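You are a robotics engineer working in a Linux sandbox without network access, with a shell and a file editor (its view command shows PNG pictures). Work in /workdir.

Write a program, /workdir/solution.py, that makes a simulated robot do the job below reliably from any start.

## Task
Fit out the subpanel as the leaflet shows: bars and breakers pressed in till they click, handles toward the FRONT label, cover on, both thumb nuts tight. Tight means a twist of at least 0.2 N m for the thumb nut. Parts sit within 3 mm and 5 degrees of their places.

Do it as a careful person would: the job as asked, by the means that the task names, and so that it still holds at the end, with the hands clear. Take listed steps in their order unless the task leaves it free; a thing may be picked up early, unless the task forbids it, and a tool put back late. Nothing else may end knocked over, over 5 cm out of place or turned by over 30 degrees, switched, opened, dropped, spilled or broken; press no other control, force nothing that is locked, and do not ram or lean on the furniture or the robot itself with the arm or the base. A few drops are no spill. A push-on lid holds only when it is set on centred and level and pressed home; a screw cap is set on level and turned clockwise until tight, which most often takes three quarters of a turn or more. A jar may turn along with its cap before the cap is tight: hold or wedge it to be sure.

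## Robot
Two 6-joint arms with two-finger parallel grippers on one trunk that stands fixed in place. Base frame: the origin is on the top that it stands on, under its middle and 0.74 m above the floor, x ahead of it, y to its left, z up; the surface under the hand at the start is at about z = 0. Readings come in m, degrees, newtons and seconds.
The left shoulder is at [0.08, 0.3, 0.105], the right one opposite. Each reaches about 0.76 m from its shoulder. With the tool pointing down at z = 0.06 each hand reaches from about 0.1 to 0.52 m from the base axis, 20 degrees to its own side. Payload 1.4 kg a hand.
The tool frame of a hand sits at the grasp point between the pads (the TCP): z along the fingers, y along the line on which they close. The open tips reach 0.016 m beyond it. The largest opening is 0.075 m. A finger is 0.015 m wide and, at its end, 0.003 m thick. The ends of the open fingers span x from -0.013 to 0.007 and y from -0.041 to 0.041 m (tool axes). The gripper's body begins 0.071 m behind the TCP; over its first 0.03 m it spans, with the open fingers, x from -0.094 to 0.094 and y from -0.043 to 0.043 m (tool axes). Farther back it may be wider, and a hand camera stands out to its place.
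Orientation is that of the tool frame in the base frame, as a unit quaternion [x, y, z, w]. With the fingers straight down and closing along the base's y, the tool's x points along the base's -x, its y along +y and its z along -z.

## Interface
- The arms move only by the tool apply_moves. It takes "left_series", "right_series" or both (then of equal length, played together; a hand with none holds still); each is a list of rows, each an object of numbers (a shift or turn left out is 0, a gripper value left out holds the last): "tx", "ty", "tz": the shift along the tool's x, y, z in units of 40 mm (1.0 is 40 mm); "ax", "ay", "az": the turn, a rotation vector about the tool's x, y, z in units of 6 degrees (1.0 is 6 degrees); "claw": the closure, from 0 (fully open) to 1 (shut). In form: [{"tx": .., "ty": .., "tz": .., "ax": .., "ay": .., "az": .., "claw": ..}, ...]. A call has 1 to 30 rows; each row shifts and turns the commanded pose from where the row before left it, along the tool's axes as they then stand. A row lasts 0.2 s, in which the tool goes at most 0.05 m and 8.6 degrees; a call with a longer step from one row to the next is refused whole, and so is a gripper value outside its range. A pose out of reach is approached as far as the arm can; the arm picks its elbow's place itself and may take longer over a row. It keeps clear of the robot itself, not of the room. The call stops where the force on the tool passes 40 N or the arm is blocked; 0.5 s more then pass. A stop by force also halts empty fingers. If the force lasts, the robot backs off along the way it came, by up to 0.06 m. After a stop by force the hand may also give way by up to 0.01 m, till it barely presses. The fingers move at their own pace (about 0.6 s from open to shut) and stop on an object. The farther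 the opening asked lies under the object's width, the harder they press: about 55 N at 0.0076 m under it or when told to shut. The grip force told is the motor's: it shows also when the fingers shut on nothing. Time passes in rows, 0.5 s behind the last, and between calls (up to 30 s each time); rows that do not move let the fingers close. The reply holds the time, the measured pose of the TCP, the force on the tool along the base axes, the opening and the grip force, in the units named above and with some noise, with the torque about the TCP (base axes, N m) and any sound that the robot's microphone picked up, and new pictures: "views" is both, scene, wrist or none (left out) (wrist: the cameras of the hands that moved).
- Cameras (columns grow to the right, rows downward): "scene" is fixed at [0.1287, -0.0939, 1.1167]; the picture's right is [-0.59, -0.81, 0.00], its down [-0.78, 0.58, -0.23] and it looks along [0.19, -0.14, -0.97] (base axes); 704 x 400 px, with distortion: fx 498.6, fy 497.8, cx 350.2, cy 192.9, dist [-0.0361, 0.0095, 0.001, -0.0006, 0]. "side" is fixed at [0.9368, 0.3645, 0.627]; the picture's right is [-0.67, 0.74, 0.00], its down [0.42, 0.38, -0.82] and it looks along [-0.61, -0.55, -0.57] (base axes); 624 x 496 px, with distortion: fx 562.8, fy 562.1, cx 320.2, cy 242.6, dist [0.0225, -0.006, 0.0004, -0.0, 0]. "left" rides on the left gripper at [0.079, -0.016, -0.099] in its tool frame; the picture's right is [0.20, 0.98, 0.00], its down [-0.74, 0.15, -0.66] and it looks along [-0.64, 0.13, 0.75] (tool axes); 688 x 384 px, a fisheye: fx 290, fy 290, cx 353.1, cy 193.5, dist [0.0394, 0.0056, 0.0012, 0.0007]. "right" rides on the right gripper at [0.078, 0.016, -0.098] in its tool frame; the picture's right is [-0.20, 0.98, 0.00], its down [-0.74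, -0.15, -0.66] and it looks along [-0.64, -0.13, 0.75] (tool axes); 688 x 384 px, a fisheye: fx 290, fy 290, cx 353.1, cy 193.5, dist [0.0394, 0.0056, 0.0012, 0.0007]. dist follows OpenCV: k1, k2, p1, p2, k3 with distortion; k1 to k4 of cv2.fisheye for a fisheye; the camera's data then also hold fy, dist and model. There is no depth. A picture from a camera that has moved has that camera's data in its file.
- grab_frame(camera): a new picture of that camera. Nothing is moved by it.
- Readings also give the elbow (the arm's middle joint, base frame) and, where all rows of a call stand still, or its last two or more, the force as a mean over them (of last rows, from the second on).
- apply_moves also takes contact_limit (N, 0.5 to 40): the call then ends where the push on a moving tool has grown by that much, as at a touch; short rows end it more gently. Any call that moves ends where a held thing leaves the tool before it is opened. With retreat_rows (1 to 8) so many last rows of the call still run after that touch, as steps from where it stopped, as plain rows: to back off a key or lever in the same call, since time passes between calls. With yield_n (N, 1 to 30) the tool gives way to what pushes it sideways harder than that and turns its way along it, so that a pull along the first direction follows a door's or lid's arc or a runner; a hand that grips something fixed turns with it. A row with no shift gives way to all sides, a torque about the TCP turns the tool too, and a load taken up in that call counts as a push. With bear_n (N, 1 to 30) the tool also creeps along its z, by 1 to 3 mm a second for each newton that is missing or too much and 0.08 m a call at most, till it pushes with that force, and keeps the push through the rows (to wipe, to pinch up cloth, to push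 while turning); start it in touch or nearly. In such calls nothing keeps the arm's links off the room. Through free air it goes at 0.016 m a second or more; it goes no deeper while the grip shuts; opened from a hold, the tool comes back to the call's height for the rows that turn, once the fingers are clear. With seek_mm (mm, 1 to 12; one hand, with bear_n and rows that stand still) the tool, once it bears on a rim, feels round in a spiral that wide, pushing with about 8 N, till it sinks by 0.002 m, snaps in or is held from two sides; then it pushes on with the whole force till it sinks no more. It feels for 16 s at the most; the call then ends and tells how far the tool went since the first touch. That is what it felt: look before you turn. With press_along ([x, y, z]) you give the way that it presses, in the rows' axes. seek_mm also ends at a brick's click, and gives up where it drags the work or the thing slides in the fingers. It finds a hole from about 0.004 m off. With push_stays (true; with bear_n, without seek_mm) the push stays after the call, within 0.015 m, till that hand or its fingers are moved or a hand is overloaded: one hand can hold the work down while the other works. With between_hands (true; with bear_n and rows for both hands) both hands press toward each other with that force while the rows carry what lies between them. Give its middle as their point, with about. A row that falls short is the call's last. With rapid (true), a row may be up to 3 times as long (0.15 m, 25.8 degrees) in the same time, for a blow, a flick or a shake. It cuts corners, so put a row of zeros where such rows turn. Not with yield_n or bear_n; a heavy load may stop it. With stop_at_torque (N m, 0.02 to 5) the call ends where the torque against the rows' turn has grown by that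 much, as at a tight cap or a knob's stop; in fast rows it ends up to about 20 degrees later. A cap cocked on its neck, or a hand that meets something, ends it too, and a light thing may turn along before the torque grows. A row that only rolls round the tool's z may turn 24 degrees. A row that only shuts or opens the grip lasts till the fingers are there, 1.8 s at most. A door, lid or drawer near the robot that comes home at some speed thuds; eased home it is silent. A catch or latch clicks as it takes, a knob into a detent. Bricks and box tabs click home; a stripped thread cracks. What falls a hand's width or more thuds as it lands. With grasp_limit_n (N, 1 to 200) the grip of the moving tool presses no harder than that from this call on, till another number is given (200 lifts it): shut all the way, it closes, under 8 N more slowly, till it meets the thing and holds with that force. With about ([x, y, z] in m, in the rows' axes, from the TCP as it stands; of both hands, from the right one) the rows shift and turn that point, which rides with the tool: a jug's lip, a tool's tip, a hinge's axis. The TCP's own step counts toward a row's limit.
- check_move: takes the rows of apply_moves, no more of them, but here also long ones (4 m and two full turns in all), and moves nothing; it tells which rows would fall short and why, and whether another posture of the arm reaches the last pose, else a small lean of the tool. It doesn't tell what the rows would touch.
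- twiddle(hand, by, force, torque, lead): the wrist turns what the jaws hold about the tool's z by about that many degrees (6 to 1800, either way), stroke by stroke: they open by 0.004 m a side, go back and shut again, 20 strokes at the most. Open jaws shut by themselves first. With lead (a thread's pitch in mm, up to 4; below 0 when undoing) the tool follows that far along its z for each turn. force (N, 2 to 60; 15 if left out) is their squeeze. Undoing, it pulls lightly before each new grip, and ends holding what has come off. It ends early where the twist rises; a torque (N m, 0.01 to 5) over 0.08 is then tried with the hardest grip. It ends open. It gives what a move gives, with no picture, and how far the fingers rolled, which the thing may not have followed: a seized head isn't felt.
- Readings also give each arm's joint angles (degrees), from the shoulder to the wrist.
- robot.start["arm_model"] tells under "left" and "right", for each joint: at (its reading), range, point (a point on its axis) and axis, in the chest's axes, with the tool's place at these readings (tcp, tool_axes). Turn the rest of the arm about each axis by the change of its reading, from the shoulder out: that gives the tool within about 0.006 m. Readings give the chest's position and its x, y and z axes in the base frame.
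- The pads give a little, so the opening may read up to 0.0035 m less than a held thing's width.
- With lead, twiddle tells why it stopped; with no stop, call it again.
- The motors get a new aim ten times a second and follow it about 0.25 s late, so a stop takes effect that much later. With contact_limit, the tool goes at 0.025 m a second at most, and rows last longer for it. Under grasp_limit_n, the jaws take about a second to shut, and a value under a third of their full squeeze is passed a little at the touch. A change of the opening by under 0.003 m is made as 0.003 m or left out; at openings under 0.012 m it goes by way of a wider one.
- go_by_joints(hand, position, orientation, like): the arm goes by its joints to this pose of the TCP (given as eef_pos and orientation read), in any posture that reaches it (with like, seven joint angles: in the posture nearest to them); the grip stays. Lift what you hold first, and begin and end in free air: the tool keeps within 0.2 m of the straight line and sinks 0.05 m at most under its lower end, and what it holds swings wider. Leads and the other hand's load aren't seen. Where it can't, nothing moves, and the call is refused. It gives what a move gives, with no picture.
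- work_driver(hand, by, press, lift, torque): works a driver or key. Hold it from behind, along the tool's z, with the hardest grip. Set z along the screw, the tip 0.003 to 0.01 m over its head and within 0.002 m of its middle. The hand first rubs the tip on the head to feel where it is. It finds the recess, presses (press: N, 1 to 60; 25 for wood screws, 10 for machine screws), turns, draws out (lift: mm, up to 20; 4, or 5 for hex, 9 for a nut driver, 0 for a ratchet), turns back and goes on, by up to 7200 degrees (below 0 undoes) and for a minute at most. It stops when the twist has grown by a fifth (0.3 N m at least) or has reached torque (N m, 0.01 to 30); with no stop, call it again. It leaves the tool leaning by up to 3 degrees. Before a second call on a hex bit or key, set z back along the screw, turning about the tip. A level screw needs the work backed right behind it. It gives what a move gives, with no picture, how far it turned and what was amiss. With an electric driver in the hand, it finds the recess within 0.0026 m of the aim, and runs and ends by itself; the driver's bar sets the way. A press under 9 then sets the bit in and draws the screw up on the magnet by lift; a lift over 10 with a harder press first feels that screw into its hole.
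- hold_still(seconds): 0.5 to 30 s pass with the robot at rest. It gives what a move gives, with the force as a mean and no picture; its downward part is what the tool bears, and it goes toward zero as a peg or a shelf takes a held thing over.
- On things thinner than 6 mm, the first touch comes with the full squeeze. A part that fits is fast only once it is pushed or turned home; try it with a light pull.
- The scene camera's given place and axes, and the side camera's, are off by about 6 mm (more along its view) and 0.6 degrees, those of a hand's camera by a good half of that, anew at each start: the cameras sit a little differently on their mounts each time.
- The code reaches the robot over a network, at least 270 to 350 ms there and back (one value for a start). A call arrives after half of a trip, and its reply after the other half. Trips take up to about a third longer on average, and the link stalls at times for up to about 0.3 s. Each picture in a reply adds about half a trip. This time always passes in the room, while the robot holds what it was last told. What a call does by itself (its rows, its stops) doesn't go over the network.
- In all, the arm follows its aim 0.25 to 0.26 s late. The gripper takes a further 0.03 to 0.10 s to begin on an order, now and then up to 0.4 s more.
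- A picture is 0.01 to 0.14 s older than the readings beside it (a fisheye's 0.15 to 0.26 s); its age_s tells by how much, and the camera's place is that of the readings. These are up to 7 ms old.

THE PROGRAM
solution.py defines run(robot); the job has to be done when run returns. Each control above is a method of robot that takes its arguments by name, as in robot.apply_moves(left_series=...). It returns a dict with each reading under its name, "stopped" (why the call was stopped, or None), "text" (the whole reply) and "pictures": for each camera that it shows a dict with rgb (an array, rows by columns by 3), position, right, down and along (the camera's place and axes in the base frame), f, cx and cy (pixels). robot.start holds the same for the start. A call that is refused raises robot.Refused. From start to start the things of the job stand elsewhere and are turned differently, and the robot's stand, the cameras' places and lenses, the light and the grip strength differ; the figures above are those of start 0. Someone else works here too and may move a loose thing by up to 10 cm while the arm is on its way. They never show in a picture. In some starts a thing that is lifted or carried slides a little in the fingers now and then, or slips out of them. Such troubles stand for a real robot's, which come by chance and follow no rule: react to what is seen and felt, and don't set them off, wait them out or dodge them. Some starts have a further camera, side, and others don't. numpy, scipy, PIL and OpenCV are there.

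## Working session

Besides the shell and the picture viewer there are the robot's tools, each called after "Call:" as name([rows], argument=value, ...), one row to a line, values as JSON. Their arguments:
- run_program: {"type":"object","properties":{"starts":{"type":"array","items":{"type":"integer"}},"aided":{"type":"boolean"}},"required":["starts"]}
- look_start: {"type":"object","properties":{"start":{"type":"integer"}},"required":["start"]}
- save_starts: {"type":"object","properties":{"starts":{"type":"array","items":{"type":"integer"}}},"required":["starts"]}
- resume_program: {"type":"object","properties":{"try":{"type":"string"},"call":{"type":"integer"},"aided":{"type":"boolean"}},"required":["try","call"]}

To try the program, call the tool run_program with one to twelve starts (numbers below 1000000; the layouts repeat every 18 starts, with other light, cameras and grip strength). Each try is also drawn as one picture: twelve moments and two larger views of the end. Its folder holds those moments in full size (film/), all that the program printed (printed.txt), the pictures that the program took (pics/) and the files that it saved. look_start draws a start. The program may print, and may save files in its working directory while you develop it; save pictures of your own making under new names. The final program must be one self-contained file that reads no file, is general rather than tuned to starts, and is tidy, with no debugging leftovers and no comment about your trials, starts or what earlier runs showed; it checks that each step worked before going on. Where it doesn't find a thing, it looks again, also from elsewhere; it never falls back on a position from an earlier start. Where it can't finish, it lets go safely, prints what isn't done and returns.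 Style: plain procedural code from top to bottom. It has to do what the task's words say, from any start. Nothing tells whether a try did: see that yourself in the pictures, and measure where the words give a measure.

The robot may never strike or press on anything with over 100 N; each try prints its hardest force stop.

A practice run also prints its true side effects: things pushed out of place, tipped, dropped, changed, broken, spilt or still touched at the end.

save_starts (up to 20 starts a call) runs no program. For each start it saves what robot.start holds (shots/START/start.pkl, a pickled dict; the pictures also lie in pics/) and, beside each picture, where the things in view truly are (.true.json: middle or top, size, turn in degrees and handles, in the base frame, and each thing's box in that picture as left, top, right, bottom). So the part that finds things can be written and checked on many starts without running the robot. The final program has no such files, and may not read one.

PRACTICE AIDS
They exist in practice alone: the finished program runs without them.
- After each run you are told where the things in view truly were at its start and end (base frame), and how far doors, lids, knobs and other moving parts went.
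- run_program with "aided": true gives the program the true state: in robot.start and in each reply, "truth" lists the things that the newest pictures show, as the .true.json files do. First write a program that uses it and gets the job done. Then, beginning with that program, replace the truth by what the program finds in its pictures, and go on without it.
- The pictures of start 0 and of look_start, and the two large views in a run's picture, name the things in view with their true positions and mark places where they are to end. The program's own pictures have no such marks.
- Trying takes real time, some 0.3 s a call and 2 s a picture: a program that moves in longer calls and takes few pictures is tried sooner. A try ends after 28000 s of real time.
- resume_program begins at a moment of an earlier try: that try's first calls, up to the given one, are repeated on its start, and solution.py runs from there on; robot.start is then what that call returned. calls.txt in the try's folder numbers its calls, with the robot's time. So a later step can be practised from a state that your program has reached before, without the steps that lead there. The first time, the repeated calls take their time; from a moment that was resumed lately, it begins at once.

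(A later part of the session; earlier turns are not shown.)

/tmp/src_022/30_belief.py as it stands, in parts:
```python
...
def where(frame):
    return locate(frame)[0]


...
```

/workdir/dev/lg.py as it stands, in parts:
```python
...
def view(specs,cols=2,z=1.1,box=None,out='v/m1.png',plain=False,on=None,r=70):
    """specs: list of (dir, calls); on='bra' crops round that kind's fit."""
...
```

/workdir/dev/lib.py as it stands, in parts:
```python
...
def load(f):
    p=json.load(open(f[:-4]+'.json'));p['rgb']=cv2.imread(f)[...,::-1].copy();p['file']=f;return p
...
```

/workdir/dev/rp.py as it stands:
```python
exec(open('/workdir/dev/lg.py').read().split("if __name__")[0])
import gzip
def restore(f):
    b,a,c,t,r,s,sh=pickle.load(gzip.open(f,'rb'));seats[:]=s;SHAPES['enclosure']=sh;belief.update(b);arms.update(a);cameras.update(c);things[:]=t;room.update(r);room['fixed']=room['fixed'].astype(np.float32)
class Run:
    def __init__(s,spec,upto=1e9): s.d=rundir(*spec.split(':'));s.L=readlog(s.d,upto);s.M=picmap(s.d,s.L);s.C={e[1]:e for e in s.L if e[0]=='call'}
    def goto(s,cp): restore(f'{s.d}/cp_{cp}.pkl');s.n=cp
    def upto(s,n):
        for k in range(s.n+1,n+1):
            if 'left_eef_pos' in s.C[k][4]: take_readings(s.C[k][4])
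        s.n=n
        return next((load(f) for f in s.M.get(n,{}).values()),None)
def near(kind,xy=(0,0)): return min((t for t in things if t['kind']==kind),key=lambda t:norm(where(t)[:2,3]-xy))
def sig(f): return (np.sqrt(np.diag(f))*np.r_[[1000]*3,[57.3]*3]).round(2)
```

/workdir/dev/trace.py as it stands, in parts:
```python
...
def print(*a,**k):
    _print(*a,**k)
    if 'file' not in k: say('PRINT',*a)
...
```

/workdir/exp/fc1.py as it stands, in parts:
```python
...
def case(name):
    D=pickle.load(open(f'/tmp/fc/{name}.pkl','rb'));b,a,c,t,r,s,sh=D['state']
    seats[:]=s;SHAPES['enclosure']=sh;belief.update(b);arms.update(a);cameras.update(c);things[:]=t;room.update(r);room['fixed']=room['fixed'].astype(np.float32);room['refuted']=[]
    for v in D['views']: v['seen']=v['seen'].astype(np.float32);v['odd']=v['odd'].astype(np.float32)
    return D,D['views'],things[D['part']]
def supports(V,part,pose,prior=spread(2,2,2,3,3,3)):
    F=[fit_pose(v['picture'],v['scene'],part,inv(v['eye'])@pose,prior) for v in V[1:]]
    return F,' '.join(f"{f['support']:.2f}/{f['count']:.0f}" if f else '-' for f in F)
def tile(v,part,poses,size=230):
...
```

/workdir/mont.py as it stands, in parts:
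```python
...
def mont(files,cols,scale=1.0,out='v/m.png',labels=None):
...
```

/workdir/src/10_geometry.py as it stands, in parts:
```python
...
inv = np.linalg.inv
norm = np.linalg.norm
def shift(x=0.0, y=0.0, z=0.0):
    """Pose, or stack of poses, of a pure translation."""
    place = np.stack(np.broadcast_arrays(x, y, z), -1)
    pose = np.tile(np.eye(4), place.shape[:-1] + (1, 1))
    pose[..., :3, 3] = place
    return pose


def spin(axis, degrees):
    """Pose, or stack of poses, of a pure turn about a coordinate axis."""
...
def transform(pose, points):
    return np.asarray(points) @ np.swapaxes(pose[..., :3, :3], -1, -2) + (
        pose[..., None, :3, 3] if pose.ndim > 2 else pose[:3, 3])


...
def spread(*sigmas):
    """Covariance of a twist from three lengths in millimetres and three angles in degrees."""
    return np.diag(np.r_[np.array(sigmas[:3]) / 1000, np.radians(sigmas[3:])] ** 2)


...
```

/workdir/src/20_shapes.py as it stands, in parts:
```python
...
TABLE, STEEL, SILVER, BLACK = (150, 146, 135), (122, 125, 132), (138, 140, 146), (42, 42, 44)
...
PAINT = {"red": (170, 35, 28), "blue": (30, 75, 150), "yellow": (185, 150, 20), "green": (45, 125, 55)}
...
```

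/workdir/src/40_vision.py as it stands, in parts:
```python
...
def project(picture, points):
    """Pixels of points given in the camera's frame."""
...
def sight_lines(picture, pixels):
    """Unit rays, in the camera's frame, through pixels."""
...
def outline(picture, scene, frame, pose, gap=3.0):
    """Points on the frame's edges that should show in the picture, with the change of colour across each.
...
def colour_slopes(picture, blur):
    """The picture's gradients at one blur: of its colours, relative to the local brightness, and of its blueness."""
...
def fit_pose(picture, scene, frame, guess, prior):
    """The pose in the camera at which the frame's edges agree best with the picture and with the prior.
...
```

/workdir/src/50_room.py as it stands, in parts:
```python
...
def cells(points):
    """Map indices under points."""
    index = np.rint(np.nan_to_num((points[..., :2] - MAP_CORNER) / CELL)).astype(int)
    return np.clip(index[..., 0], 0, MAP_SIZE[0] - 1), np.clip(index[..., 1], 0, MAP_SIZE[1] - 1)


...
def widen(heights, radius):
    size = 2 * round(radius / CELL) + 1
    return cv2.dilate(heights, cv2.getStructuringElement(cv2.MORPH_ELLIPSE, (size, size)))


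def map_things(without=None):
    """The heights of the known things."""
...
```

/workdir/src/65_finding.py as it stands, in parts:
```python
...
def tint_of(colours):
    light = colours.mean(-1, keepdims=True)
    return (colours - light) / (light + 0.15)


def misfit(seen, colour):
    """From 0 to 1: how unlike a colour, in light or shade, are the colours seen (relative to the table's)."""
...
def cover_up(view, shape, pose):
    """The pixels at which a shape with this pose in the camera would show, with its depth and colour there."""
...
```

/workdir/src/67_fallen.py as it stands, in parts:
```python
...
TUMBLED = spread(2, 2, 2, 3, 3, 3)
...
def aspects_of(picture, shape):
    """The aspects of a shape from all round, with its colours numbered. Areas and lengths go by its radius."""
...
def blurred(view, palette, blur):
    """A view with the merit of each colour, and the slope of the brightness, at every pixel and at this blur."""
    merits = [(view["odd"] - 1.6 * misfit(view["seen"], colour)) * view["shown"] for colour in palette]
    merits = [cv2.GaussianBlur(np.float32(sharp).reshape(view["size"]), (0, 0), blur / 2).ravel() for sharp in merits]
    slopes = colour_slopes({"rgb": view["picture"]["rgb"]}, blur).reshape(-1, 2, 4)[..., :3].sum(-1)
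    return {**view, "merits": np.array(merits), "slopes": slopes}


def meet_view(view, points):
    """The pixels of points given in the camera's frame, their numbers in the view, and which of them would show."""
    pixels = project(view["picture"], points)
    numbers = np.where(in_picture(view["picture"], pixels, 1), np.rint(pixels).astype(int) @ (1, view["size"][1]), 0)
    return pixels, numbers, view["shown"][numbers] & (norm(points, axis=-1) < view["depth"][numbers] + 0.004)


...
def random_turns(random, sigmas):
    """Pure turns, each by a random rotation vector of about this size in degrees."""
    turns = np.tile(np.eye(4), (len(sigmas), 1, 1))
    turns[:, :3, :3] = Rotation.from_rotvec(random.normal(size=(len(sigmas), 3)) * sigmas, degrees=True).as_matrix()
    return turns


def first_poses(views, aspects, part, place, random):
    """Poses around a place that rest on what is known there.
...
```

View /workdir/v/m1.png

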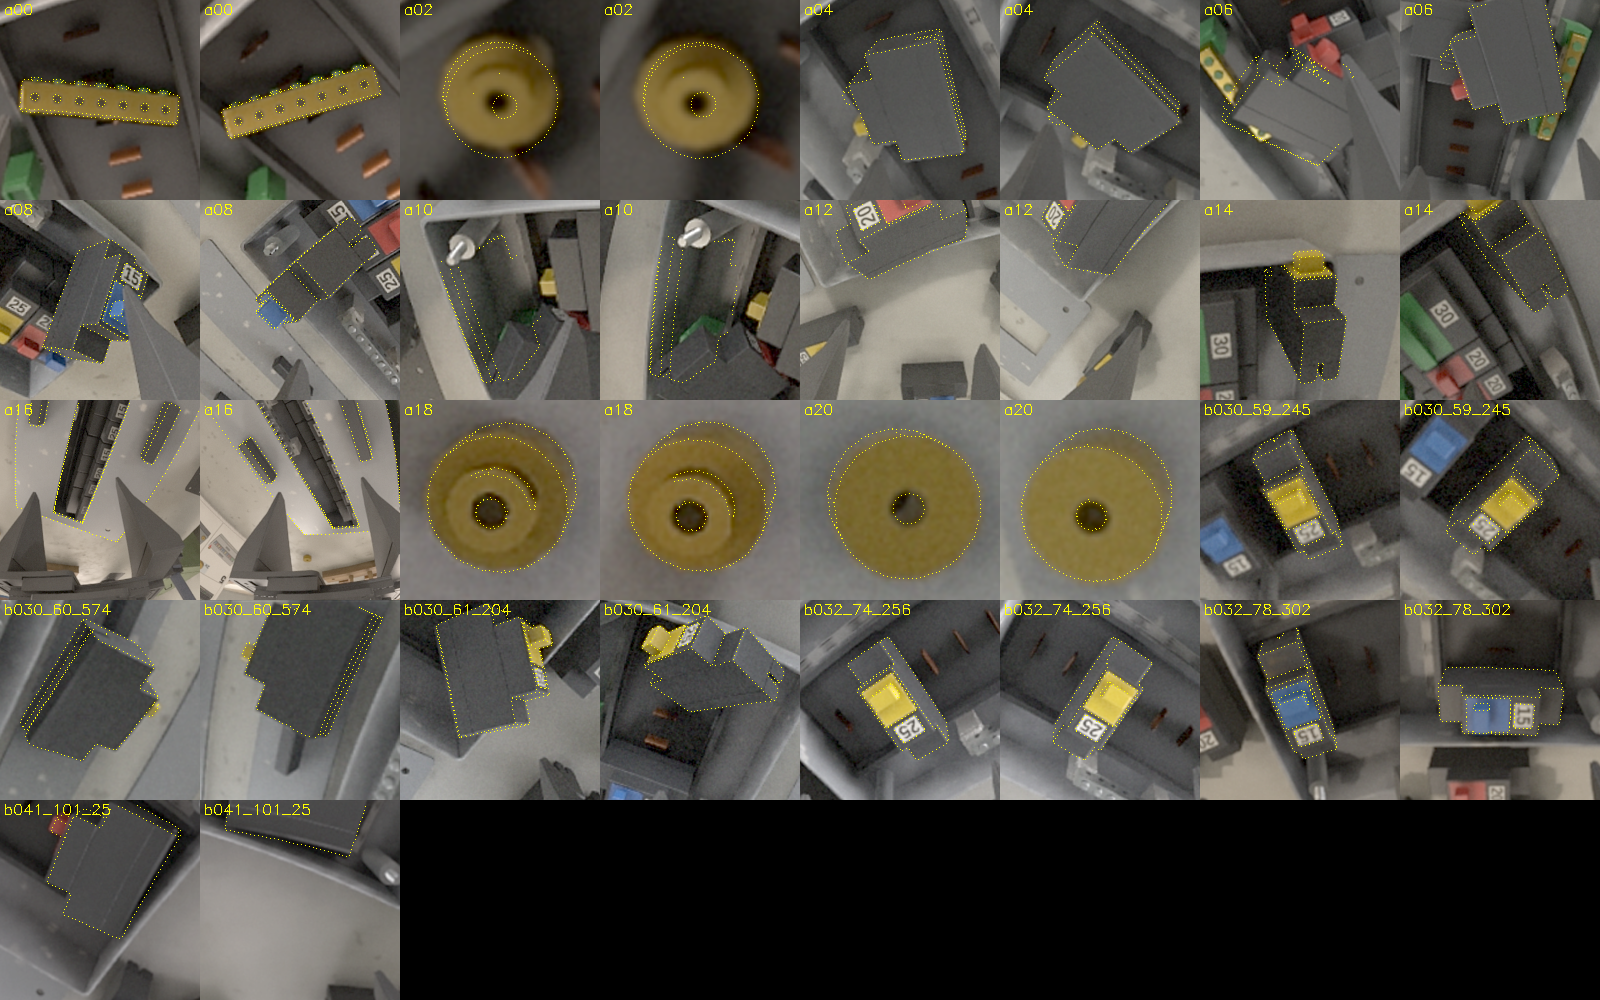

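View /workdir/v/m2.png

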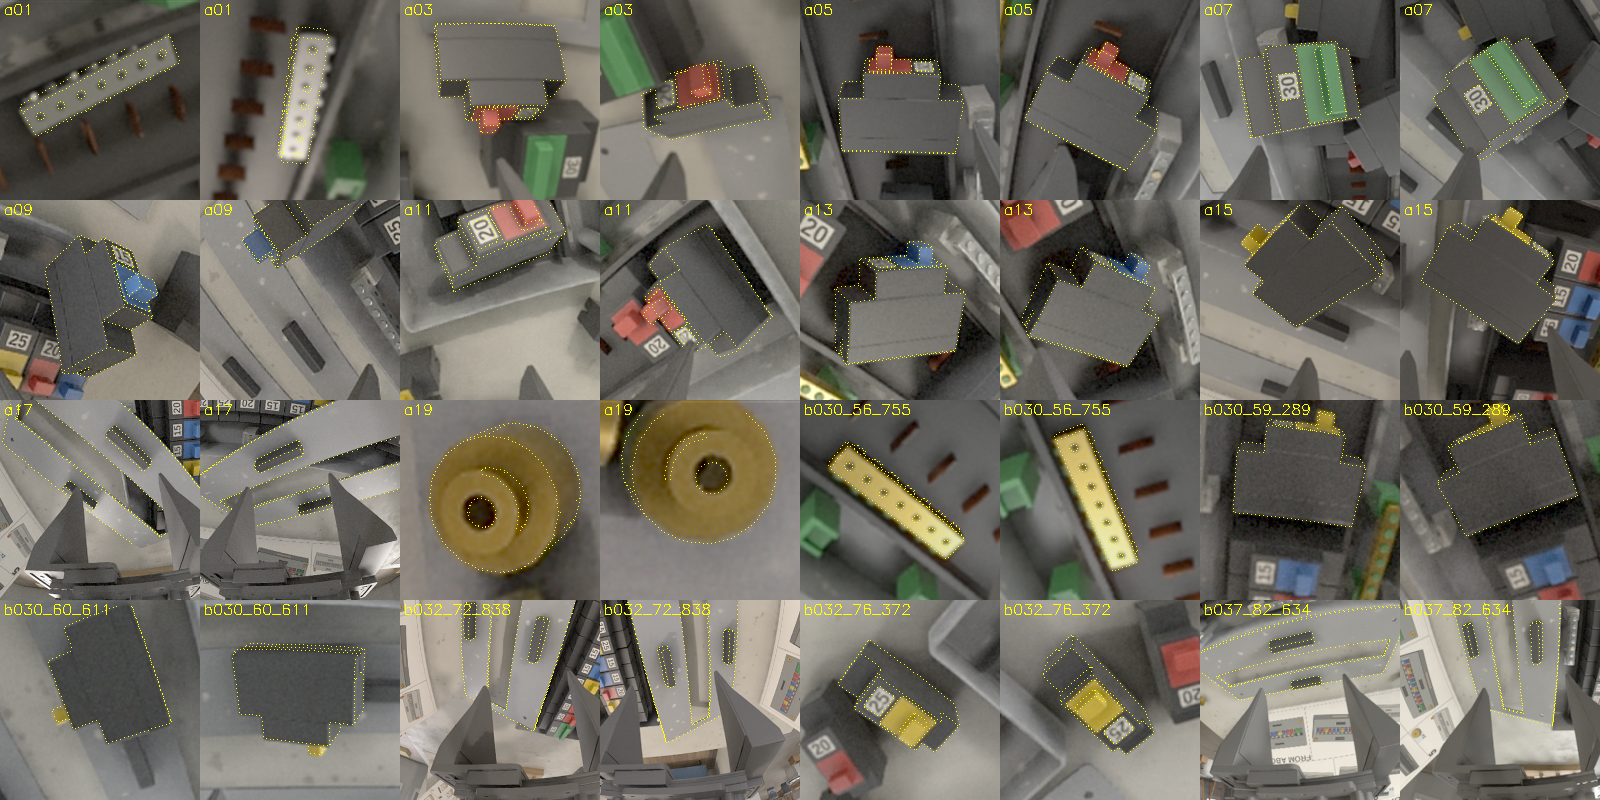

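```bash
cd /workdir && cat > exp/fc4.py <<'EOF'
exec(open('/workdir/exp/fc1.py').read())
REF={**pickle.load(open('/tmp/ref0.pkl','rb')),**pickle.load(open('/tmp/ref1.pkl','rb'))}
REF={k:v[2] for k,v in REF.items() if k not in ('a09','a19')}
D,V,P=case('a10');REF['a10']=D['accepted'];print(supports(V,P,REF['a10'])[1])
D,V,P=case('b041_101_25')
ref=shift(0.235,-0.157,0.033)@spin(Z,1+270)@spin(Y,90)@shift(*-P['shape']['middle'])
F,s=supports(V,P,ref);ref=V[1]['eye']@F[0]['pose'];REF['b041_101_25']=ref;print(supports(V,P,ref)[1],ref[2,:3])
pickle.dump(REF,open('/workdir/exp/fallen_ref.pkl','wb'))
EOF
cat > exp/fc5.py <<'EOF'
exec(open('/workdir/exp/fc1.py').read())
REF=pickle.load(open('/workdir/exp/fallen_ref.pkl','rb'))
def err(P,a,b):
    pts=P['shape']['points'];A,B=transform(a,pts),transform(b,pts)
    if P['kind'] in PAINT: return 1000*norm(A-B,axis=1).max()
    return 1000*norm(A[:,None]-B[None],axis=2).min(1).max()
K=dict(w=.14,c=.04,sat=.3,paint=0.,col=1.,odd=1.)
def parts_of(view, aspects, poses):
    poses = inv(view["eye"]) @ poses
    ways = np.einsum("ki,kij->kj", transform(poses, [aspects["shape"]["middle"]])[:, 0], poses[:, :3, :3])
    k = (ways @ aspects["way"].T).argmax(1)
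    _, numbers, shows = meet_view(view, transform(poses, aspects["faces"][k]))
    m=view["merits"][aspects["colours"][k], numbers] * shows * aspects["areas"][k]
    black=(aspects['palette']==BLACK).all(1)[aspects["colours"][k]]
    pixels, numbers, shows = meet_view(view, transform(poses, aspects["edges"][k]))
    across = project(view["picture"], transform(poses, aspects["edges"][k] + 0.001 * aspects["across"][k])) - pixels
    slopes = view["slopes"][numbers]
    sharpness = np.abs((slopes * across).sum(-1)) / (norm(across, axis=-1) + 1e-9)
    al=(sharpness / (norm(slopes, axis=-1) + 1e-9)) ** 4
    L=aspects['length'][k]
    return np.array([(m*black).sum(1),(m*~black).sum(1),shows.mean(1)*L]+[(np.minimum(sharpness/s,1)*al*shows).mean(1)*L for s in (.3,.12,.06)]).T
if sys.argv[0].endswith('fc5.py'):
  OLD={**pickle.load(open('/tmp/ref0.pkl','rb')),**pickle.load(open('/tmp/ref1.pkl','rb'))}
  for name in sys.argv[1:]:
    D,V,P=case(name);asp=aspects_of(V[-1]['picture'],P['shape']);print(name,'err %.0f'%err(P,OLD[name][0],REF[name]))
    for blur in (5,2,1.3):
        soft=[blurred(v,asp['palette'],blur) for v in V]
        a=np.mean([parts_of(v,asp,np.array([OLD[name][0],REF[name]])) for v in soft],0);print('  ',blur,'found',a[0],'ref',a[1])
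EOF
export OMP_NUM_THREADS=1; python exp/fc4.py; python exp/fc5.py b041_101_25 a10 a06 a13 b030_59_289 b030_60_574 a04
```

```text
1.00/54 0.61/226 0.91/126 0.50/181 0.88/125
0.44/154 0.42/118 0.68/95 0.77/87 0.77/84 [-0.999  0.02   0.031]
b041_101_25 err 16
   5 found [0.042 0.001 6.941 4.93  5.041 5.051] ref [0.018 0.001 4.667 3.087 3.125 3.131]
   2 found [0.05  0.007 6.941 5.183 5.3   5.312] ref [0.035 0.004 4.667 3.626 3.729 3.744]
   1.3 found [0.05  0.009 6.941 5.242 5.454 5.524] ref [0.038 0.005 4.667 3.617 3.761 3.784]
a10 err 148
   5 found [0.493 0.    6.311 3.661 3.785 3.828] ref [0.096 0.007 7.88  5.792 5.821 5.824]
   2 found [0.546 0.    6.311 3.528 3.817 3.897] ref [0.135 0.016 7.88  6.197 6.26  6.282]
   1.3 found [0.559 0.    6.311 3.167 3.704 3.802] ref [0.149 0.018 7.88  6.463 6.559 6.572]
a06 err 3
   5 found [ 0.087 -0.025  8.76   4.706  5.06   5.087] ref [ 0.093 -0.042  9.463  4.702  4.93   4.963]
   2 found [ 0.105 -0.025  8.76   5.633  5.982  6.089] ref [ 0.116 -0.042  9.463  5.622  6.006  6.092]
   1.3 found [ 0.11  -0.025  8.76   5.404  5.966  6.158] ref [ 0.119 -0.043  9.463  5.365  5.864  6.017]
a13 err 6
   5 found [-0.037 -0.011 11.294  6.15   6.194  6.195] ref [-0.067 -0.014 10.098  5.621  5.686  5.691]
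   2 found [-0.028  0.007 11.294  7.28   7.44   7.469] ref [-0.061 -0.009 10.098  6.44   6.608  6.627]
   1.3 found [-0.031  0.011 11.294  7.659  7.938  7.99 ] ref [-0.055 -0.008 10.098  6.908  7.157  7.187]
b030_59_289 err 12
   5 found [0.043 0.012 9.417 6.037 6.219 6.295] ref [ 0.037 -0.007  9.61   6.201  6.337  6.376]
   2 found [0.055 0.019 9.417 7.119 7.349 7.371] ref [0.043 0.004 9.61  7.183 7.368 7.412]
   1.3 found [0.064 0.021 9.417 7.168 7.31  7.369] ref [0.047 0.007 9.61  7.081 7.37  7.419]
b030_60_574 err 14
   5 found [ 1.218 -0.009  8.3    6.216  6.217  6.217] ref [ 1.14  -0.005  8.537  5.401  5.594  5.618]
   2 found [ 1.304 -0.006  8.3    6.188  6.349  6.375] ref [ 1.228 -0.     8.537  5.401  5.901  6.008]
   1.3 found [ 1.324 -0.005  8.3    5.757  6.221  6.334] ref [1.245 0.001 8.537 5.628 6.115 6.18 ]
a04 err 3
   5 found [ 0.134 -0.019  9.72   6.711  6.812  6.826] ref [ 0.126 -0.023  9.043  6.361  6.449  6.478]
   2 found [ 0.159 -0.02   9.72   7.18   7.468  7.565] ref [ 0.142 -0.024  9.043  6.647  6.958  7.052]
   1.3 found [ 0.163 -0.019  9.72   7.115  7.531  7.638] ref [ 0.143 -0.024  9.043  6.277  6.742  6.823]
```

```bash
cd /workdir && cat > exp/fc6.py <<'EOF'
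exec(open('/workdir/exp/fc1.py').read())
REF=pickle.load(open('/workdir/exp/fallen_ref.pkl','rb'))
def err(P,a,b):
    pts=P['shape']['points'];A,B=transform(a,pts),transform(b,pts)
    if P['kind'] in PAINT: return 1000*norm(A-B,axis=1).max()
    return 1000*norm(A[:,None]-B[None],axis=2).min(1).max()
K=dict(w=.14,c=.04,sat=.3,paint=1.,col=1.,ridge=0,known=1.,pen=0.,gap=0.,lenp=1.,tol=.003,nms=0.,low=0.)
def blurred(view, palette, blur):
    merits = [(view["odd"] - 1.6 * misfit(view["seen"], colour)) * view["shown"]*(K['paint'] if any((colour==p).all() for p in PAINT.values()) else K['col']) for colour in np.array(palette)]
    merits = [cv2.GaussianBlur(np.float32(sharp).reshape(view["size"]), (0, 0), blur / 2).ravel() for sharp in merits]
    slopes = colour_slopes({"rgb": view["picture"]["rgb"]}, blur).reshape(-1, 2, 4)[..., :3].sum(-1)
    st=norm(slopes,axis=1).reshape(view['size'])
    g=np.minimum(st/K['sat'],1)*(st/(cv2.dilate(st,np.ones((int(2*blur)|1,)*2))+1e-9))**K['ridge']
    d=view['depth'].reshape(view['size']);known=cv2.morphologyEx(d,cv2.MORPH_GRADIENT,np.ones((3,3)))>0.003+0.01*d
    g=g*np.where(cv2.dilate(np.uint8(known),np.ones((int(2*blur)|1,)*2)),K['known'],1)
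    return {**view, "merits": np.array(merits), "slopes": slopes/(st.reshape(-1,1)+1e-9),'g':g.ravel()}
def agreement(view, aspects, poses):
    poses = inv(view["eye"]) @ poses
    ways = np.einsum("ki,kij->kj", transform(poses, [aspects["shape"]["middle"]])[:, 0], poses[:, :3, :3])
    k = (ways @ aspects["way"].T).argmax(1)
    _, numbers, shows = meet_view(view, transform(poses, aspects["faces"][k]))
    explained = (view["merits"][aspects["colours"][k], numbers] * shows * aspects["areas"][k]).sum(1)
    pixels, numbers, shows = meet_view(view, transform(poses, aspects["edges"][k]))
    across = project(view["picture"], transform(poses, aspects["edges"][k] + 0.001 * aspects["across"][k])) - pixels
    found = view['g'][numbers]*(np.abs((view["slopes"][numbers] * across).sum(-1)) / (norm(across, axis=-1) + 1e-9))**4
    return explained + ((K['w'] * found - K['c']) * shows).mean(1) * 10*(aspects["length"][k]/10)**K['lenp']
G={}
def pose_scores(views, aspects, poses):
    out=[]
    for some in np.array_split(poses, len(poses) // 1000 + 1):
        s=np.mean([agreement(view, aspects, some) for view in views], 0)
        if K['pen'] or K['gap']:
            p=transform(some,G['pts']);c=cells(p)
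            s=s-K['pen']*np.clip(G['h'][c]-p[...,2]-K['tol'],0,.01).mean(1)/.01-K['gap']*np.clip((p[...,2]-G['hi'][c]).min(1)-.003,0,.02)/.01
        out.append(s)
    return np.concatenate(out)
def distinct(poses,shape,count,gap):
    if not gap: return poses[:count]
    marks=transform(poses,shape['middle']+np.r_[np.eye(3),[[0,0,0]]]*shape['radius']).reshape(len(poses),-1)
    return poses[np.sort(np.unique(np.round(marks/gap),axis=0,return_index=True)[1])[:count]]
_ASP={}
def search_all(views, part, place,seed=0,extra=None):
    random, shape = np.random.default_rng(seed), part["shape"]
    if part['kind'] not in _ASP: _ASP[part['kind']]=aspects_of(views[-1]["picture"], shape)
    aspects=_ASP[part['kind']]
    G.update(pts=random.choice(aspects["faces"].reshape(-1, 3), 200),h=map_things());G['hi']=widen(G['h'],.006)
    poses = first_poses(views, aspects, part, place, random)
    for count, variants, rounds, blur in ((400, 8, 4, 5), (130, 12, 6, 3), (40, 20, 8, 2), (10, 40, 10, 1.3)):
        soft = [blurred(view, aspects["palette"], blur) for view in views]
        poses = distinct(poses[np.argsort(-pose_scores(soft, aspects, poses))[:2000]],shape,count,K['nms']);count=len(poses)
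        if extra is not None: poses[-1]=extra
        for _ in range(rounds):
            sizes = 0.0012 * blur * random.random((count * variants, 1)) * (random.random((count * variants, 6)) < 0.5)
            sizes[::variants] = 0
            pivots = shift(*random.choice(shape["points"], len(sizes)).T)
            turns = pivots @ random_turns(random, np.degrees(sizes[:, 3:] / shape["radius"])) @ inv(pivots)
            tries = np.repeat(poses, variants, 0) @ shift(*random.normal(0, sizes[:, :3]).T) @ turns
            scores = pose_scores(soft, aspects, tries).reshape(count, variants)
            poses = tries[np.arange(count) * variants + scores.argmax(1)]
    o=np.argsort(-scores.max(1));return poses[o],scores.max(1)[o]
HARD=['b041_101_25','a10','a06','a13','b030_59_289','b030_60_574','a04','a01']
if sys.argv[0].endswith('fc6.py'):
  K0=dict(K)
  for cfg in sys.argv[2:]:
    K.update(K0);K.update(eval(f'dict({cfg})'));out=[]
    for name in (HARD if sys.argv[1]=='hard' else REF if sys.argv[1]=='all' else sys.argv[1].split(',')):
        D,V,P=case(name);poses,sc=search_all(V,P,D['place'],K.get('seed',0));e=[err(P,p,REF[name]) for p in poses]
        out.append(f"{name[:7]} {e[0]:.0f}/{min(e):.0f} {sc[0]:.2f}")
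    print(cfg,'\n   ',' | '.join(out),flush=True)
EOF
export OMP_NUM_THREADS=1; python exp/fc6.py hard "" "ridge=2,c=.05" "pen=3,gap=.3" "paint=4,col=.5" "lenp=0" > /tmp/o0.txt 2>&1 & python exp/fc6.py hard "known=.3" "c=.08" "sat=.8" "ridge=4,c=.05,known=.3,paint=4,col=.5" "ridge=4,c=.05,known=.3,paint=4,col=.5,pen=3,gap=.3" > /tmp/o1.txt 2>&1; wait; cat /tmp/o0.txt /tmp/o1.txt
```

```text
 
    b041_10 7/7 0.51 | a10 4/4 0.76 | a06 79/17 0.51 | a13 7/5 0.61 | b030_59 14/5 0.73 | b030_60 13/9 1.81 | a04 80/2 0.77 | a01 11/5 0.83
ridge=2,c=.05 
    b041_10 19/7 0.19 | a10 119/119 0.53 | a06 197/180 0.19 | a13 40/40 0.09 | b030_59 11/5 0.29 | b030_60 13/13 1.41 | a04 78/13 0.38 | a01 9/3 0.48
pen=3,gap=.3 
    b041_10 23/5 0.53 | a10 5/4 0.74 | a06 4/4 0.52 | a13 3/3 0.64 | b030_59 13/6 0.72 | b030_60 12/11 1.79 | a04 78/4 0.76 | a01 6/6 0.80
paint=4,col=.5 
    b041_10 17/6 0.53 | a10 1/1 0.74 | a06 78/78 0.50 | a13 3/3 0.73 | b030_59 11/5 0.76 | b030_60 8/8 1.17 | a04 78/3 0.72 | a01 10/7 0.63
lenp=0 
    b041_10 7/4 0.51 | a10 5/5 0.80 | a06 1/1 0.54 | a13 86/10 0.52 | b030_59 11/6 0.78 | b030_60 17/9 1.83 | a04 79/2 0.81 | a01 7/7 0.84
known=.3 
    b041_10 15/7 0.33 | a10 117/117 0.69 | a06 82/24 0.39 | a13 6/6 0.43 | b030_59 11/5 0.57 | b030_60 5/5 1.80 | a04 78/6 0.68 | a01 10/5 0.74
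c=.08 
    b041_10 19/7 0.25 | a10 147/10 0.56 | a06 263/79 0.21 | a13 37/15 0.12 | b030_59 7/4 0.34 | b030_60 5/5 1.52 | a04 79/2 0.39 | a01 11/8 0.50
sat=.8 
    b041_10 18/16 0.41 | a10 116/1 0.66 | a06 78/2 0.30 | a13 2/2 0.48 | b030_59 9/5 0.61 | b030_60 16/4 1.65 | a04 78/4 0.57 | a01 6/4 0.76
ridge=4,c=.05,known=.3,paint=4,col=.5 
    b041_10 180/180 0.05 | a10 154/152 0.15 | a06 281/78 0.00 | a13 308/297 0.01 | b030_59 10/10 0.08 | b030_60 8/8 0.67 | a04 82/79 0.10 | a01 11/6 0.17
ridge=4,c=.05,known=.3,paint=4,col=.5,pen=3,gap=.3 
    b041_10 252/229 0.00 | a10 158/150 0.16 | a06 262/83 0.00 | a13 308/304 0.01 | b030_59 10/10 0.05 | b030_60 13/2 0.67 | a04 79/78 0.12 | a01 9/7 0.17
```

```bash
cd /workdir && cat > exp/fc7.py <<'EOF'
exec(open('/workdir/exp/fc6.py').read().split("if sys.argv[0].endswith('fc6.py')")[0])
SL=spread(.8,.8,.8,.4,.4,.4)
def polished(V,P,pose,wide=2.):
    prior=TUMBLED*wide
    V=sorted(V[1:],key=lambda v:-len(outline(v['picture'],v['scene'],P,inv(v['eye'])@pose,3)['points']))
    for v in V[:3]:
        f=fit_pose(v['picture'],v['scene'],P,inv(v['eye'])@pose,prior+SL)
        if f: pose=v['eye']@f['pose'];prior=f['posterior']+SL
    F=[fit_pose(v['picture'],v['scene'],P,inv(v['eye'])@pose,prior+SL) for v in V]
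    out=[]
    for v,f in zip(V,F):
        if f:
            if 'rays' not in v:
                h,w=v['size'];v['rays']=sight_lines(v['picture'],np.stack(np.meshgrid(np.arange(w),np.arange(h)),-1).reshape(-1,2).astype(float))
            px,_,col,share=cover_up(v,P['shape'],f['pose']);g=v['odd'][px]-misfit(v['seen'][px],col);painted=norm(tint_of(col/TABLE),axis=1)>.3
            rr=P['shape']['radius']*v['picture']['f']/norm(transform(f['pose'],P['shape']['middle']))
            out.append([f['support'],f['count'],f['surprise'],g[~painted].sum(),g[painted].sum(),len(px),painted.sum(),share,rr])
    return pose,np.array(out).reshape(-1,9)
if sys.argv[0].endswith('fc7.py'):
  POOL={}
  K.update(paint=3,col=.7,pen=3,gap=.3,nms=.012)
  for name in list(REF)[int(sys.argv[1])::2]:
    D,V,P=case(name);POOL[name]=[];t=time.time()
    for seed in range(3 if name in HARD else 1):
        poses,sc=search_all(V,P,D['place'],seed)
        for p,s in zip(poses,sc):
            q,f=polished(V,P,p);POOL[name].append(dict(seed=seed,raw=p,score=s,pose=q,f=f,e0=err(P,p,REF[name]),e=err(P,q,REF[name])))
    print(name,'%.0fs'%(time.time()-t),' '.join(f"{h['e0']:.0f}>{h['e']:.0f}" for h in POOL[name]),flush=True)
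    pickle.dump(POOL,open(f'/tmp/pool{sys.argv[1]}.pkl','wb'))
EOF
export OMP_NUM_THREADS=1; python exp/fc7.py 0 > /tmp/o0.txt 2>&1 & python exp/fc7.py 1 > /tmp/o1.txt 2>&1; wait; sort /tmp/o0.txt /tmp/o1.txt
```

```text
a00 17s 4>1 4>3 3>3 4>3 3>3 4>3 2>3 4>3 4>3 5>3
a01 42s 9>10 9>10 8>13 10>6 6>15 9>10 9>9 5>4 16>9 13>10 4>3 9>10 10>10 9>10 7>5 9>14 5>6 10>13 9>10 5>9 8>10 9>11 6>5 7>15 9>10 9>4 11>5 9>11 16>11 11>9
a02 14s 7>7 6>8 7>6 7>7 5>4 8>7 8>7 8>8 8>5 7>6
a03 15s 1>1 2>1 2>1 4>1 2>1 3>1 4>1 2>1 2>1 12>1
a04 47s 78>79 79>79 80>80 78>79 79>80 80>78 3>6 81>78 81>78 84>78 78>80 80>79 78>79 79>81 78>79 2>6 79>79 6>3 81>80 79>78 79>78 78>79 79>81 80>80 2>3 3>5 3>5 80>79 9>4 86>79
a05 17s 5>3 5>2 7>2 8>2 11>2 9>1 11>1 15>2 12>1 11>2
a06 46s 78>81 79>81 78>80 79>80 5>12 88>88 83>79 81>79 86>79 85>83 78>81 79>81 82>81 85>81 81>79 81>79 79>79 80>79 81>81 81>80 78>80 79>80 79>80 79>80 79>80 80>81 80>80 85>79 82>85 85>80
a07 23s 4>3 4>3 11>2 7>3 19>2 14>2 23>3 26>4 41>35 45>36
a08 19s 4>2 1>5 1>5 3>2 2>5 4>2 5>2 12>2 10>2 11>5
a10 44s 6>12 11>8 11>17 13>12 17>16 18>13 17>6 19>16 27>30 31>31 2>4 3>7 7>6 6>5 4>5 8>4 24>22 29>23 28>20 30>29 3>6 5>6 5>5 6>6 6>6 11>7 7>6 13>6 16>17 40>29
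a11 16s 4>2 5>1 4>2 6>2 7>2 14>10 16>10 10>9 12>11 12>9
a12 17s 2>2 3>2 2>3 2>3 4>2 4>2 4>3 5>2 5>1 6>1
a13 48s 4>1 6>1 6>2 6>1 10>1 10>1 19>1 22>1 13>10 31>23 4>1 5>1 9>1 7>2 15>1 20>2 28>8 30>14 22>1 86>84 6>1 3>1 5>1 14>12 15>1 11>1 20>1 21>2 97>96 28>7
a14 15s 1>1 2>2 3>4 11>1 19>2 17>2 15>1 15>3 12>4 82>83
a15 19s 3>1 4>1 5>1 3>1 7>1 3>1 4>1 4>1 4>1 6>2
a16 22s 2>2 4>2 4>2 3>2 7>2 6>2 7>2 12>2 14>2 18>2
a17 20s 4>2 2>2 5>2 12>2 12>2 9>2 13>2 12>2 11>2 16>2
a18 13s 2>2 2>2 1>1 2>2 3>3 3>3 3>3 2>2 2>2 2>1
a20 14s 2>2 3>4 3>4 2>4 3>4 2>4 3>4 1>2 2>2 3>2
b030_56_755 17s 3>5 3>6 7>11 3>6 2>4 3>4 1>7 12>9 9>9 8>9
b030_59_245 16s 9>11 9>10 11>11 12>9 12>5 6>1 3>4 10>3 6>7 9>3
b030_59_289 49s 6>2 13>5 8>7 11>5 12>11 12>7 17>7 11>4 20>21 13>2 5>2 10>5 8>10 11>4 13>7 15>15 12>7 17>4 19>5 16>7 10>7 13>5 5>4 8>8 11>10 11>12 13>7 19>9 16>2 23>24
b030_60_574 40s 4>2 11>4 11>4 12>4 15>2 15>2 11>2 14>2 79>79 18>2 16>4 12>3 8>4 13>3 10>3 15>2 11>2 20>1 82>79 79>79 11>3 12>4 15>3 13>2 79>79 79>79 18>2 18>2 82>79 81>79
b030_60_611 17s 4>1 6>4 7>6 16>0 12>0 19>7 13>3 17>6 18>4 24>5
b030_61_204 16s 3>1 8>1 8>1 7>1 9>1 4>1 12>1 5>1 5>1 11>2
b032_72_838 18s 5>1 6>1 6>1 4>1 6>1 6>1 5>1 3>2 9>1 8>1
b032_74_256 15s 3>1 3>1 3>1 1>1 2>1 7>1 11>2 17>2 15>2 19>16
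b032_76_372 15s 1>1 2>3 1>3 1>1 5>2 6>2 6>2 5>3 9>3 13>7
b032_78_302 18s 5>1 5>1 2>1 5>1 3>1 7>1 5>2 12>1 5>1 12>4
b037_82_634 17s 5>19 9>14 11>20 10>3 8>3 9>9 22>37 18>11 26>18 24>34
b041_101_25 45s 81>83 17>26 81>83 11>38 95>106 85>83 18>21 94>113 98>105 11>5 25>31 28>33 25>25 96>106 24>26 27>40 28>34 28>28 10>7 85>85 82>89 17>24 18>34 24>31 89>86 88>89 25>28 82>86 97>107 27>33
```

```bash
cd /workdir && cat > exp/fc8.py <<'EOF'
import pickle,numpy as np,itertools
np.set_printoptions(precision=2,suppress=True,linewidth=200)
POOL={**pickle.load(open('/tmp/pool0.pkl','rb')),**pickle.load(open('/tmp/pool1.pkl','rb'))}
def J(h,t,a,b,s):
    f=h['f']
    if not len(f): return -9
    return (f[:,1]*(f[:,0]-t)/f[:,8]).sum()/5+a*(f[:,3]/f[:,8]**2).sum()/5+b*(f[:,4]/f[:,8]**2).sum()/5+s*h['score']
for t,a,b,s in [(0,0,0,1000),(.3,0,0,0),(.4,0,0,0),(.5,0,0,0),(.4,1,0,0),(.4,1,10,0),(.4,1,30,0),(.4,0,30,0),(.4,0,0,3),(.4,0,10,3),(.3,0,10,3)]:
    bad=[];tot=[]
    for n,H in sorted(POOL.items()):
        for seed in set(h['seed'] for h in H):
            G=[h for h in H if h['seed']==seed];h=max(G,key=lambda h:J(h,t,a,b,s));tot.append(min(h['e'],20))
            if h['e']>9: bad.append(f"{n[:7]}:{h['e']:.0f}/{min(g['e'] for g in G):.0f}")
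    print((t,a,b,s),'%.1f'%np.mean(tot),*bad)
for n in ('b041_101_25','a04','a06'):
    print(n)
    for h in sorted(POOL[n],key=lambda h:-J(h,.4,0,0,0))[:7]: print('  e %.0f sc %.2f J %.2f'%(h['e'],h['score'],J(h,.4,0,0,0)),h['f'][:,0],h['f'][:,1].round(),'paint',h['f'][:,4].round(),h['f'][:,6])
EOF
python exp/fc8.py
```

```text
(0, 0, 0, 1000) 6.8 a01:10/4 a01:10/4 a04:79/6 a04:80/3 a04:78/3 a06:81/12 a06:81/79 a06:80/79 a10:12/6 b030_59:11/1 b037_82:19/3 b041_10:83/5 b041_10:31/7 b041_10:89/24
(0.3, 0, 0, 0) 6.7 a01:9/4 a01:10/3 a01:11/4 a04:78/6 a04:79/3 a04:79/3 a06:79/12 a06:79/79 a06:80/79 b041_10:106/5 b041_10:106/7 b041_10:34/24
(0.4, 0, 0, 0) 6.7 a01:9/4 a01:10/3 a01:11/4 a04:78/6 a04:79/3 a04:79/3 a06:79/12 a06:79/79 a06:80/79 b041_10:106/5 b041_10:106/7 b041_10:34/24
(0.5, 0, 0, 0) 6.6 a01:9/4 a01:10/3 a01:9/4 a04:78/6 a04:78/3 a04:79/3 a06:79/12 a06:79/79 a06:80/79 b041_10:83/5 b041_10:106/7 b041_10:34/24
(0.4, 1, 0, 0) 6.7 a01:9/4 a01:10/3 a01:11/4 a04:78/6 a04:79/3 a04:78/3 a06:79/12 a06:79/79 a06:80/79 b041_10:106/5 b041_10:106/7 b041_10:34/24
(0.4, 1, 10, 0) 6.7 a01:9/4 a01:10/3 a01:11/4 a04:78/6 a04:79/3 a04:79/3 a06:88/12 a06:79/79 a06:80/79 b041_10:106/5 b041_10:106/7 b041_10:34/24
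(0.4, 1, 30, 0) 6.0 a01:9/4 a01:10/3 a01:11/4 a04:78/6 a04:79/3 a04:79/3 a06:88/12 a06:79/79 a06:80/79 b041_10:34/24
(0.4, 0, 30, 0) 6.1 a01:9/4 a01:10/3 a01:11/4 a04:78/6 a04:79/3 a04:79/3 a06:88/12 a06:79/79 a06:80/79 b041_10:34/24
(0.4, 0, 0, 3) 6.5 a01:10/4 a01:10/3 a01:11/4 a04:80/6 a04:80/3 a04:78/3 a06:81/12 a06:79/79 a06:80/79 a10:12/6 b041_10:83/5 b041_10:106/7 b041_10:34/24
(0.4, 0, 10, 3) 6.5 a01:10/4 a01:10/3 a01:11/4 a04:79/6 a04:80/3 a04:78/3 a06:88/12 a06:79/79 a06:80/79 a10:12/6 b041_10:83/5 b041_10:106/7 b041_10:34/24
(0.3, 0, 10, 3) 6.5 a01:10/4 a01:10/3 a01:11/4 a04:79/6 a04:80/3 a04:78/3 a06:88/12 a06:79/79 a06:80/79 a10:12/6 b041_10:106/5 b041_10:106/7 b041_10:34/24
b041_101_25
  e 106 sc 0.46 J 0.65 [0.54 0.6  0.62 0.47 0.67] [250. 293. 249. 257. 201.] paint [-60. -35. -56. -96.   0.] [237.  36.  57. 188.   0.]
  e 106 sc 0.46 J 0.51 [0.56 0.52 0.59 0.41 0.67] [249. 231. 262. 363. 202.] paint [-55. -30. -50. -31.   0.] [228.  32.  51. 122.   0.]
  e 34 sc 0.42 J 0.46 [0.5  0.34 0.49 0.64 0.75] [285. 108. 333. 185. 175.] paint [ 144.   40. -179.  -17.    0.] [236.  48. 183.  31.   0.]
  e 34 sc 0.50 J 0.45 [0.52 0.22 0.53 0.65 0.74] [292. 143. 375. 180. 176.] paint [ 148.   11. -196.  -24.    0.] [231.  59. 203.  35.   0.]
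  e 33 sc 0.42 J 0.39 [0.49 0.31 0.43 0.65 0.75] [289. 104. 372. 185. 175.] paint [ 147.   34. -191.  -21.    0.] [239.  53. 194.  33.   0.]
  e 83 sc 0.53 J 0.39 [0.48 0.14 0.73 0.16 0.89] [225.  81. 219.  62. 162.] paint [-166.  -48.    0.  -34.    0.] [176.  48.   0.  34.   0.]
  e 24 sc 0.52 J 0.37 [0.49 0.51 0.34 0.62 0.71] [246. 182. 254. 160. 178.] paint [ 107.   19. -229.  -10.    0.] [280.  79. 241.  50.   0.]
a04
  e 78 sc 0.67 J 0.39 [0.64 0.6  0.72 0.67 0.45] [117. 111. 128. 100. 112.] paint [ 47.  46.  88. 184.  -5.] [ 50.  50.  94. 188.  94.]
  e 78 sc 0.60 J 0.37 [0.59 0.67 0.7  0.6  0.43] [111. 115. 125. 109. 111.] paint [ 42.  43.  82. 159.   2.] [ 43.  45.  88. 166.  86.]
  e 78 sc 0.60 J 0.36 [0.67 0.59 0.69 0.43 0.6 ] [114. 109. 123. 111. 109.] paint [ 43.  42.  83.   2. 161.] [ 45.  43.  89.  86. 168.]
  e 79 sc 0.72 J 0.35 [0.72 0.51 0.46 0.54 0.76] [130. 118. 116. 105. 101.] paint [ 98.  45. -11.  45. 189.] [106.  53.  98.  51. 192.]
  e 78 sc 0.73 J 0.35 [0.59 0.67 0.65 0.6  0.46] [108. 125. 115. 107. 109.] paint [ 40.  81.  44. 158.   3.] [ 41.  87.  46. 164.  86.]
  e 80 sc 0.70 J 0.35 [0.66 0.66 0.59 0.45 0.59] [115. 123. 109. 109. 107.] paint [ 44.  81.  40.   3. 157.] [ 46.  87.  41.  85. 163.]
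  e 80 sc 0.70 J 0.35 [0.67 0.69 0.55 0.44 0.6 ] [115. 124. 111. 112. 108.] paint [ 43.  84.  46.   0. 161.] [ 45.  90.  48.  88. 166.]
a06
  e 79 sc 0.40 J 0.43 [0.6  0.51 0.67 0.43 0.54] [150. 324. 201. 206. 203.] paint [110. 320. 287. 141. 203.] [122. 370. 301. 144. 259.]
  e 79 sc 0.38 J 0.16 [0.27 0.55 0.48 0.66 0.55] [424. 153. 205. 203. 204.] paint [-340.  105.  128.  277.  201.] [555. 112. 131. 288. 251.]
  e 79 sc 0.39 J 0.15 [0.42 0.28 0.57 0.67 0.52] [187. 405. 153. 200. 209.] paint [ 149. -356.  114.  293.  193.] [156. 609. 129. 310. 281.]
  e 80 sc 0.43 J 0.12 [0.4  0.26 0.55 0.68 0.53] [186. 417. 154. 202. 209.] paint [ 148. -363.  111.  288.  203.] [153. 585. 121. 304. 261.]
  e 80 sc 0.36 J 0.11 [0.41 0.25 0.59 0.68 0.51] [187. 414. 153. 204. 213.] paint [ 149. -363.  112.  292.  198.] [155. 594. 123. 310. 278.]
  e 79 sc 0.38 J 0.11 [0.48 0.64 0.54 0.66 0.17] [202. 149. 205. 199. 350.] paint [ 128.   98.  200.  275. -178.] [131. 101. 249. 284. 522.]
  e 81 sc 0.48 J 0.09 [0.47 0.59 0.24 0.68 0.44] [186. 152. 428. 202. 226.] paint [ 148.  112. -358.  287.  199.] [164. 123. 571. 303. 300.]
```

```bash
cd /workdir && cat > exp/fc9.py <<'EOF'
exec(open('/workdir/exp/fc7.py').read().split("if sys.argv[0].endswith('fc7.py')")[0])
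def J(f,t=.4,b=30): return ((f[:,1]*(f[:,0]-t)/f[:,8]).sum()+b*(f[:,4]/f[:,8]**2).sum())/5
if sys.argv[1]=='fix':
    POOL={**pickle.load(open('/tmp/pool0.pkl','rb')),**pickle.load(open('/tmp/pool1.pkl','rb'))};ims=[];lab=[]
    for n in ('a04','a06','a01','a10','b041_101_25','a02'):
        D,V,P=case(n);h=max(POOL[n],key=lambda h:J(h['f']));REF[n]=h['pose'];print(n,h['e'],J(h['f']));F,s=supports(V,P,h['pose'],SL);print(s)
        ims+=[tile(v,P,[v['eye']@f['pose'] if f else h['pose']],200) for v,f in zip(V[1:],F)];lab+=[n]*5
    mont(ims,10,1,'v/m1.png',lab);pickle.dump(REF,open('/workdir/exp/fallen_ref.pkl','wb'))
else:
  K0=dict(K)
  for cfg in sys.argv[2:]:
    K.update(K0);K.update(eval(f'dict({cfg})'));out=[]
    for name in sys.argv[1].split(','):
        D,V,P=case(name);o=[]
        for seed in range(K.get('n',3)):
            poses,sc=search_all(V,P,D['place'],seed);e=[err(P,p,REF[name]) for p in poses];o.append(f"{e[0]:.0f}/{min(e):.0f}")
        out.append(f"{name[:7]} "+' '.join(o))
    print(cfg,'\n   ',' | '.join(out),flush=True)
EOF
export OMP_NUM_THREADS=1; python exp/fc9.py fix
```

```text
a04 78.1806098598743 0.9183431733799943
0.54/103 0.52/115 0.43/113 0.70/130 0.69/100
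a06 78.76013135783423 1.6231415864812022
0.59/152 0.48/203 0.66/205 0.59/201 0.12/415
a01 9.568512838274511 1.2737593254646467
0.44/226 0.63/373 0.61/467 0.57/265 0.60/87
a10 6.321301645983072 1.3684207313305001
0.99/112 0.59/225 0.72/114 0.44/194 0.69/96
b041_101_25 4.50322416024219 0.6353250268921167
0.56/157 0.35/133 0.59/97 0.55/96 0.70/83
a02 7.24712384596658 65.52979524935134
0.68/117 0.66/131 0.54/100 0.76/116 0.56/122
```

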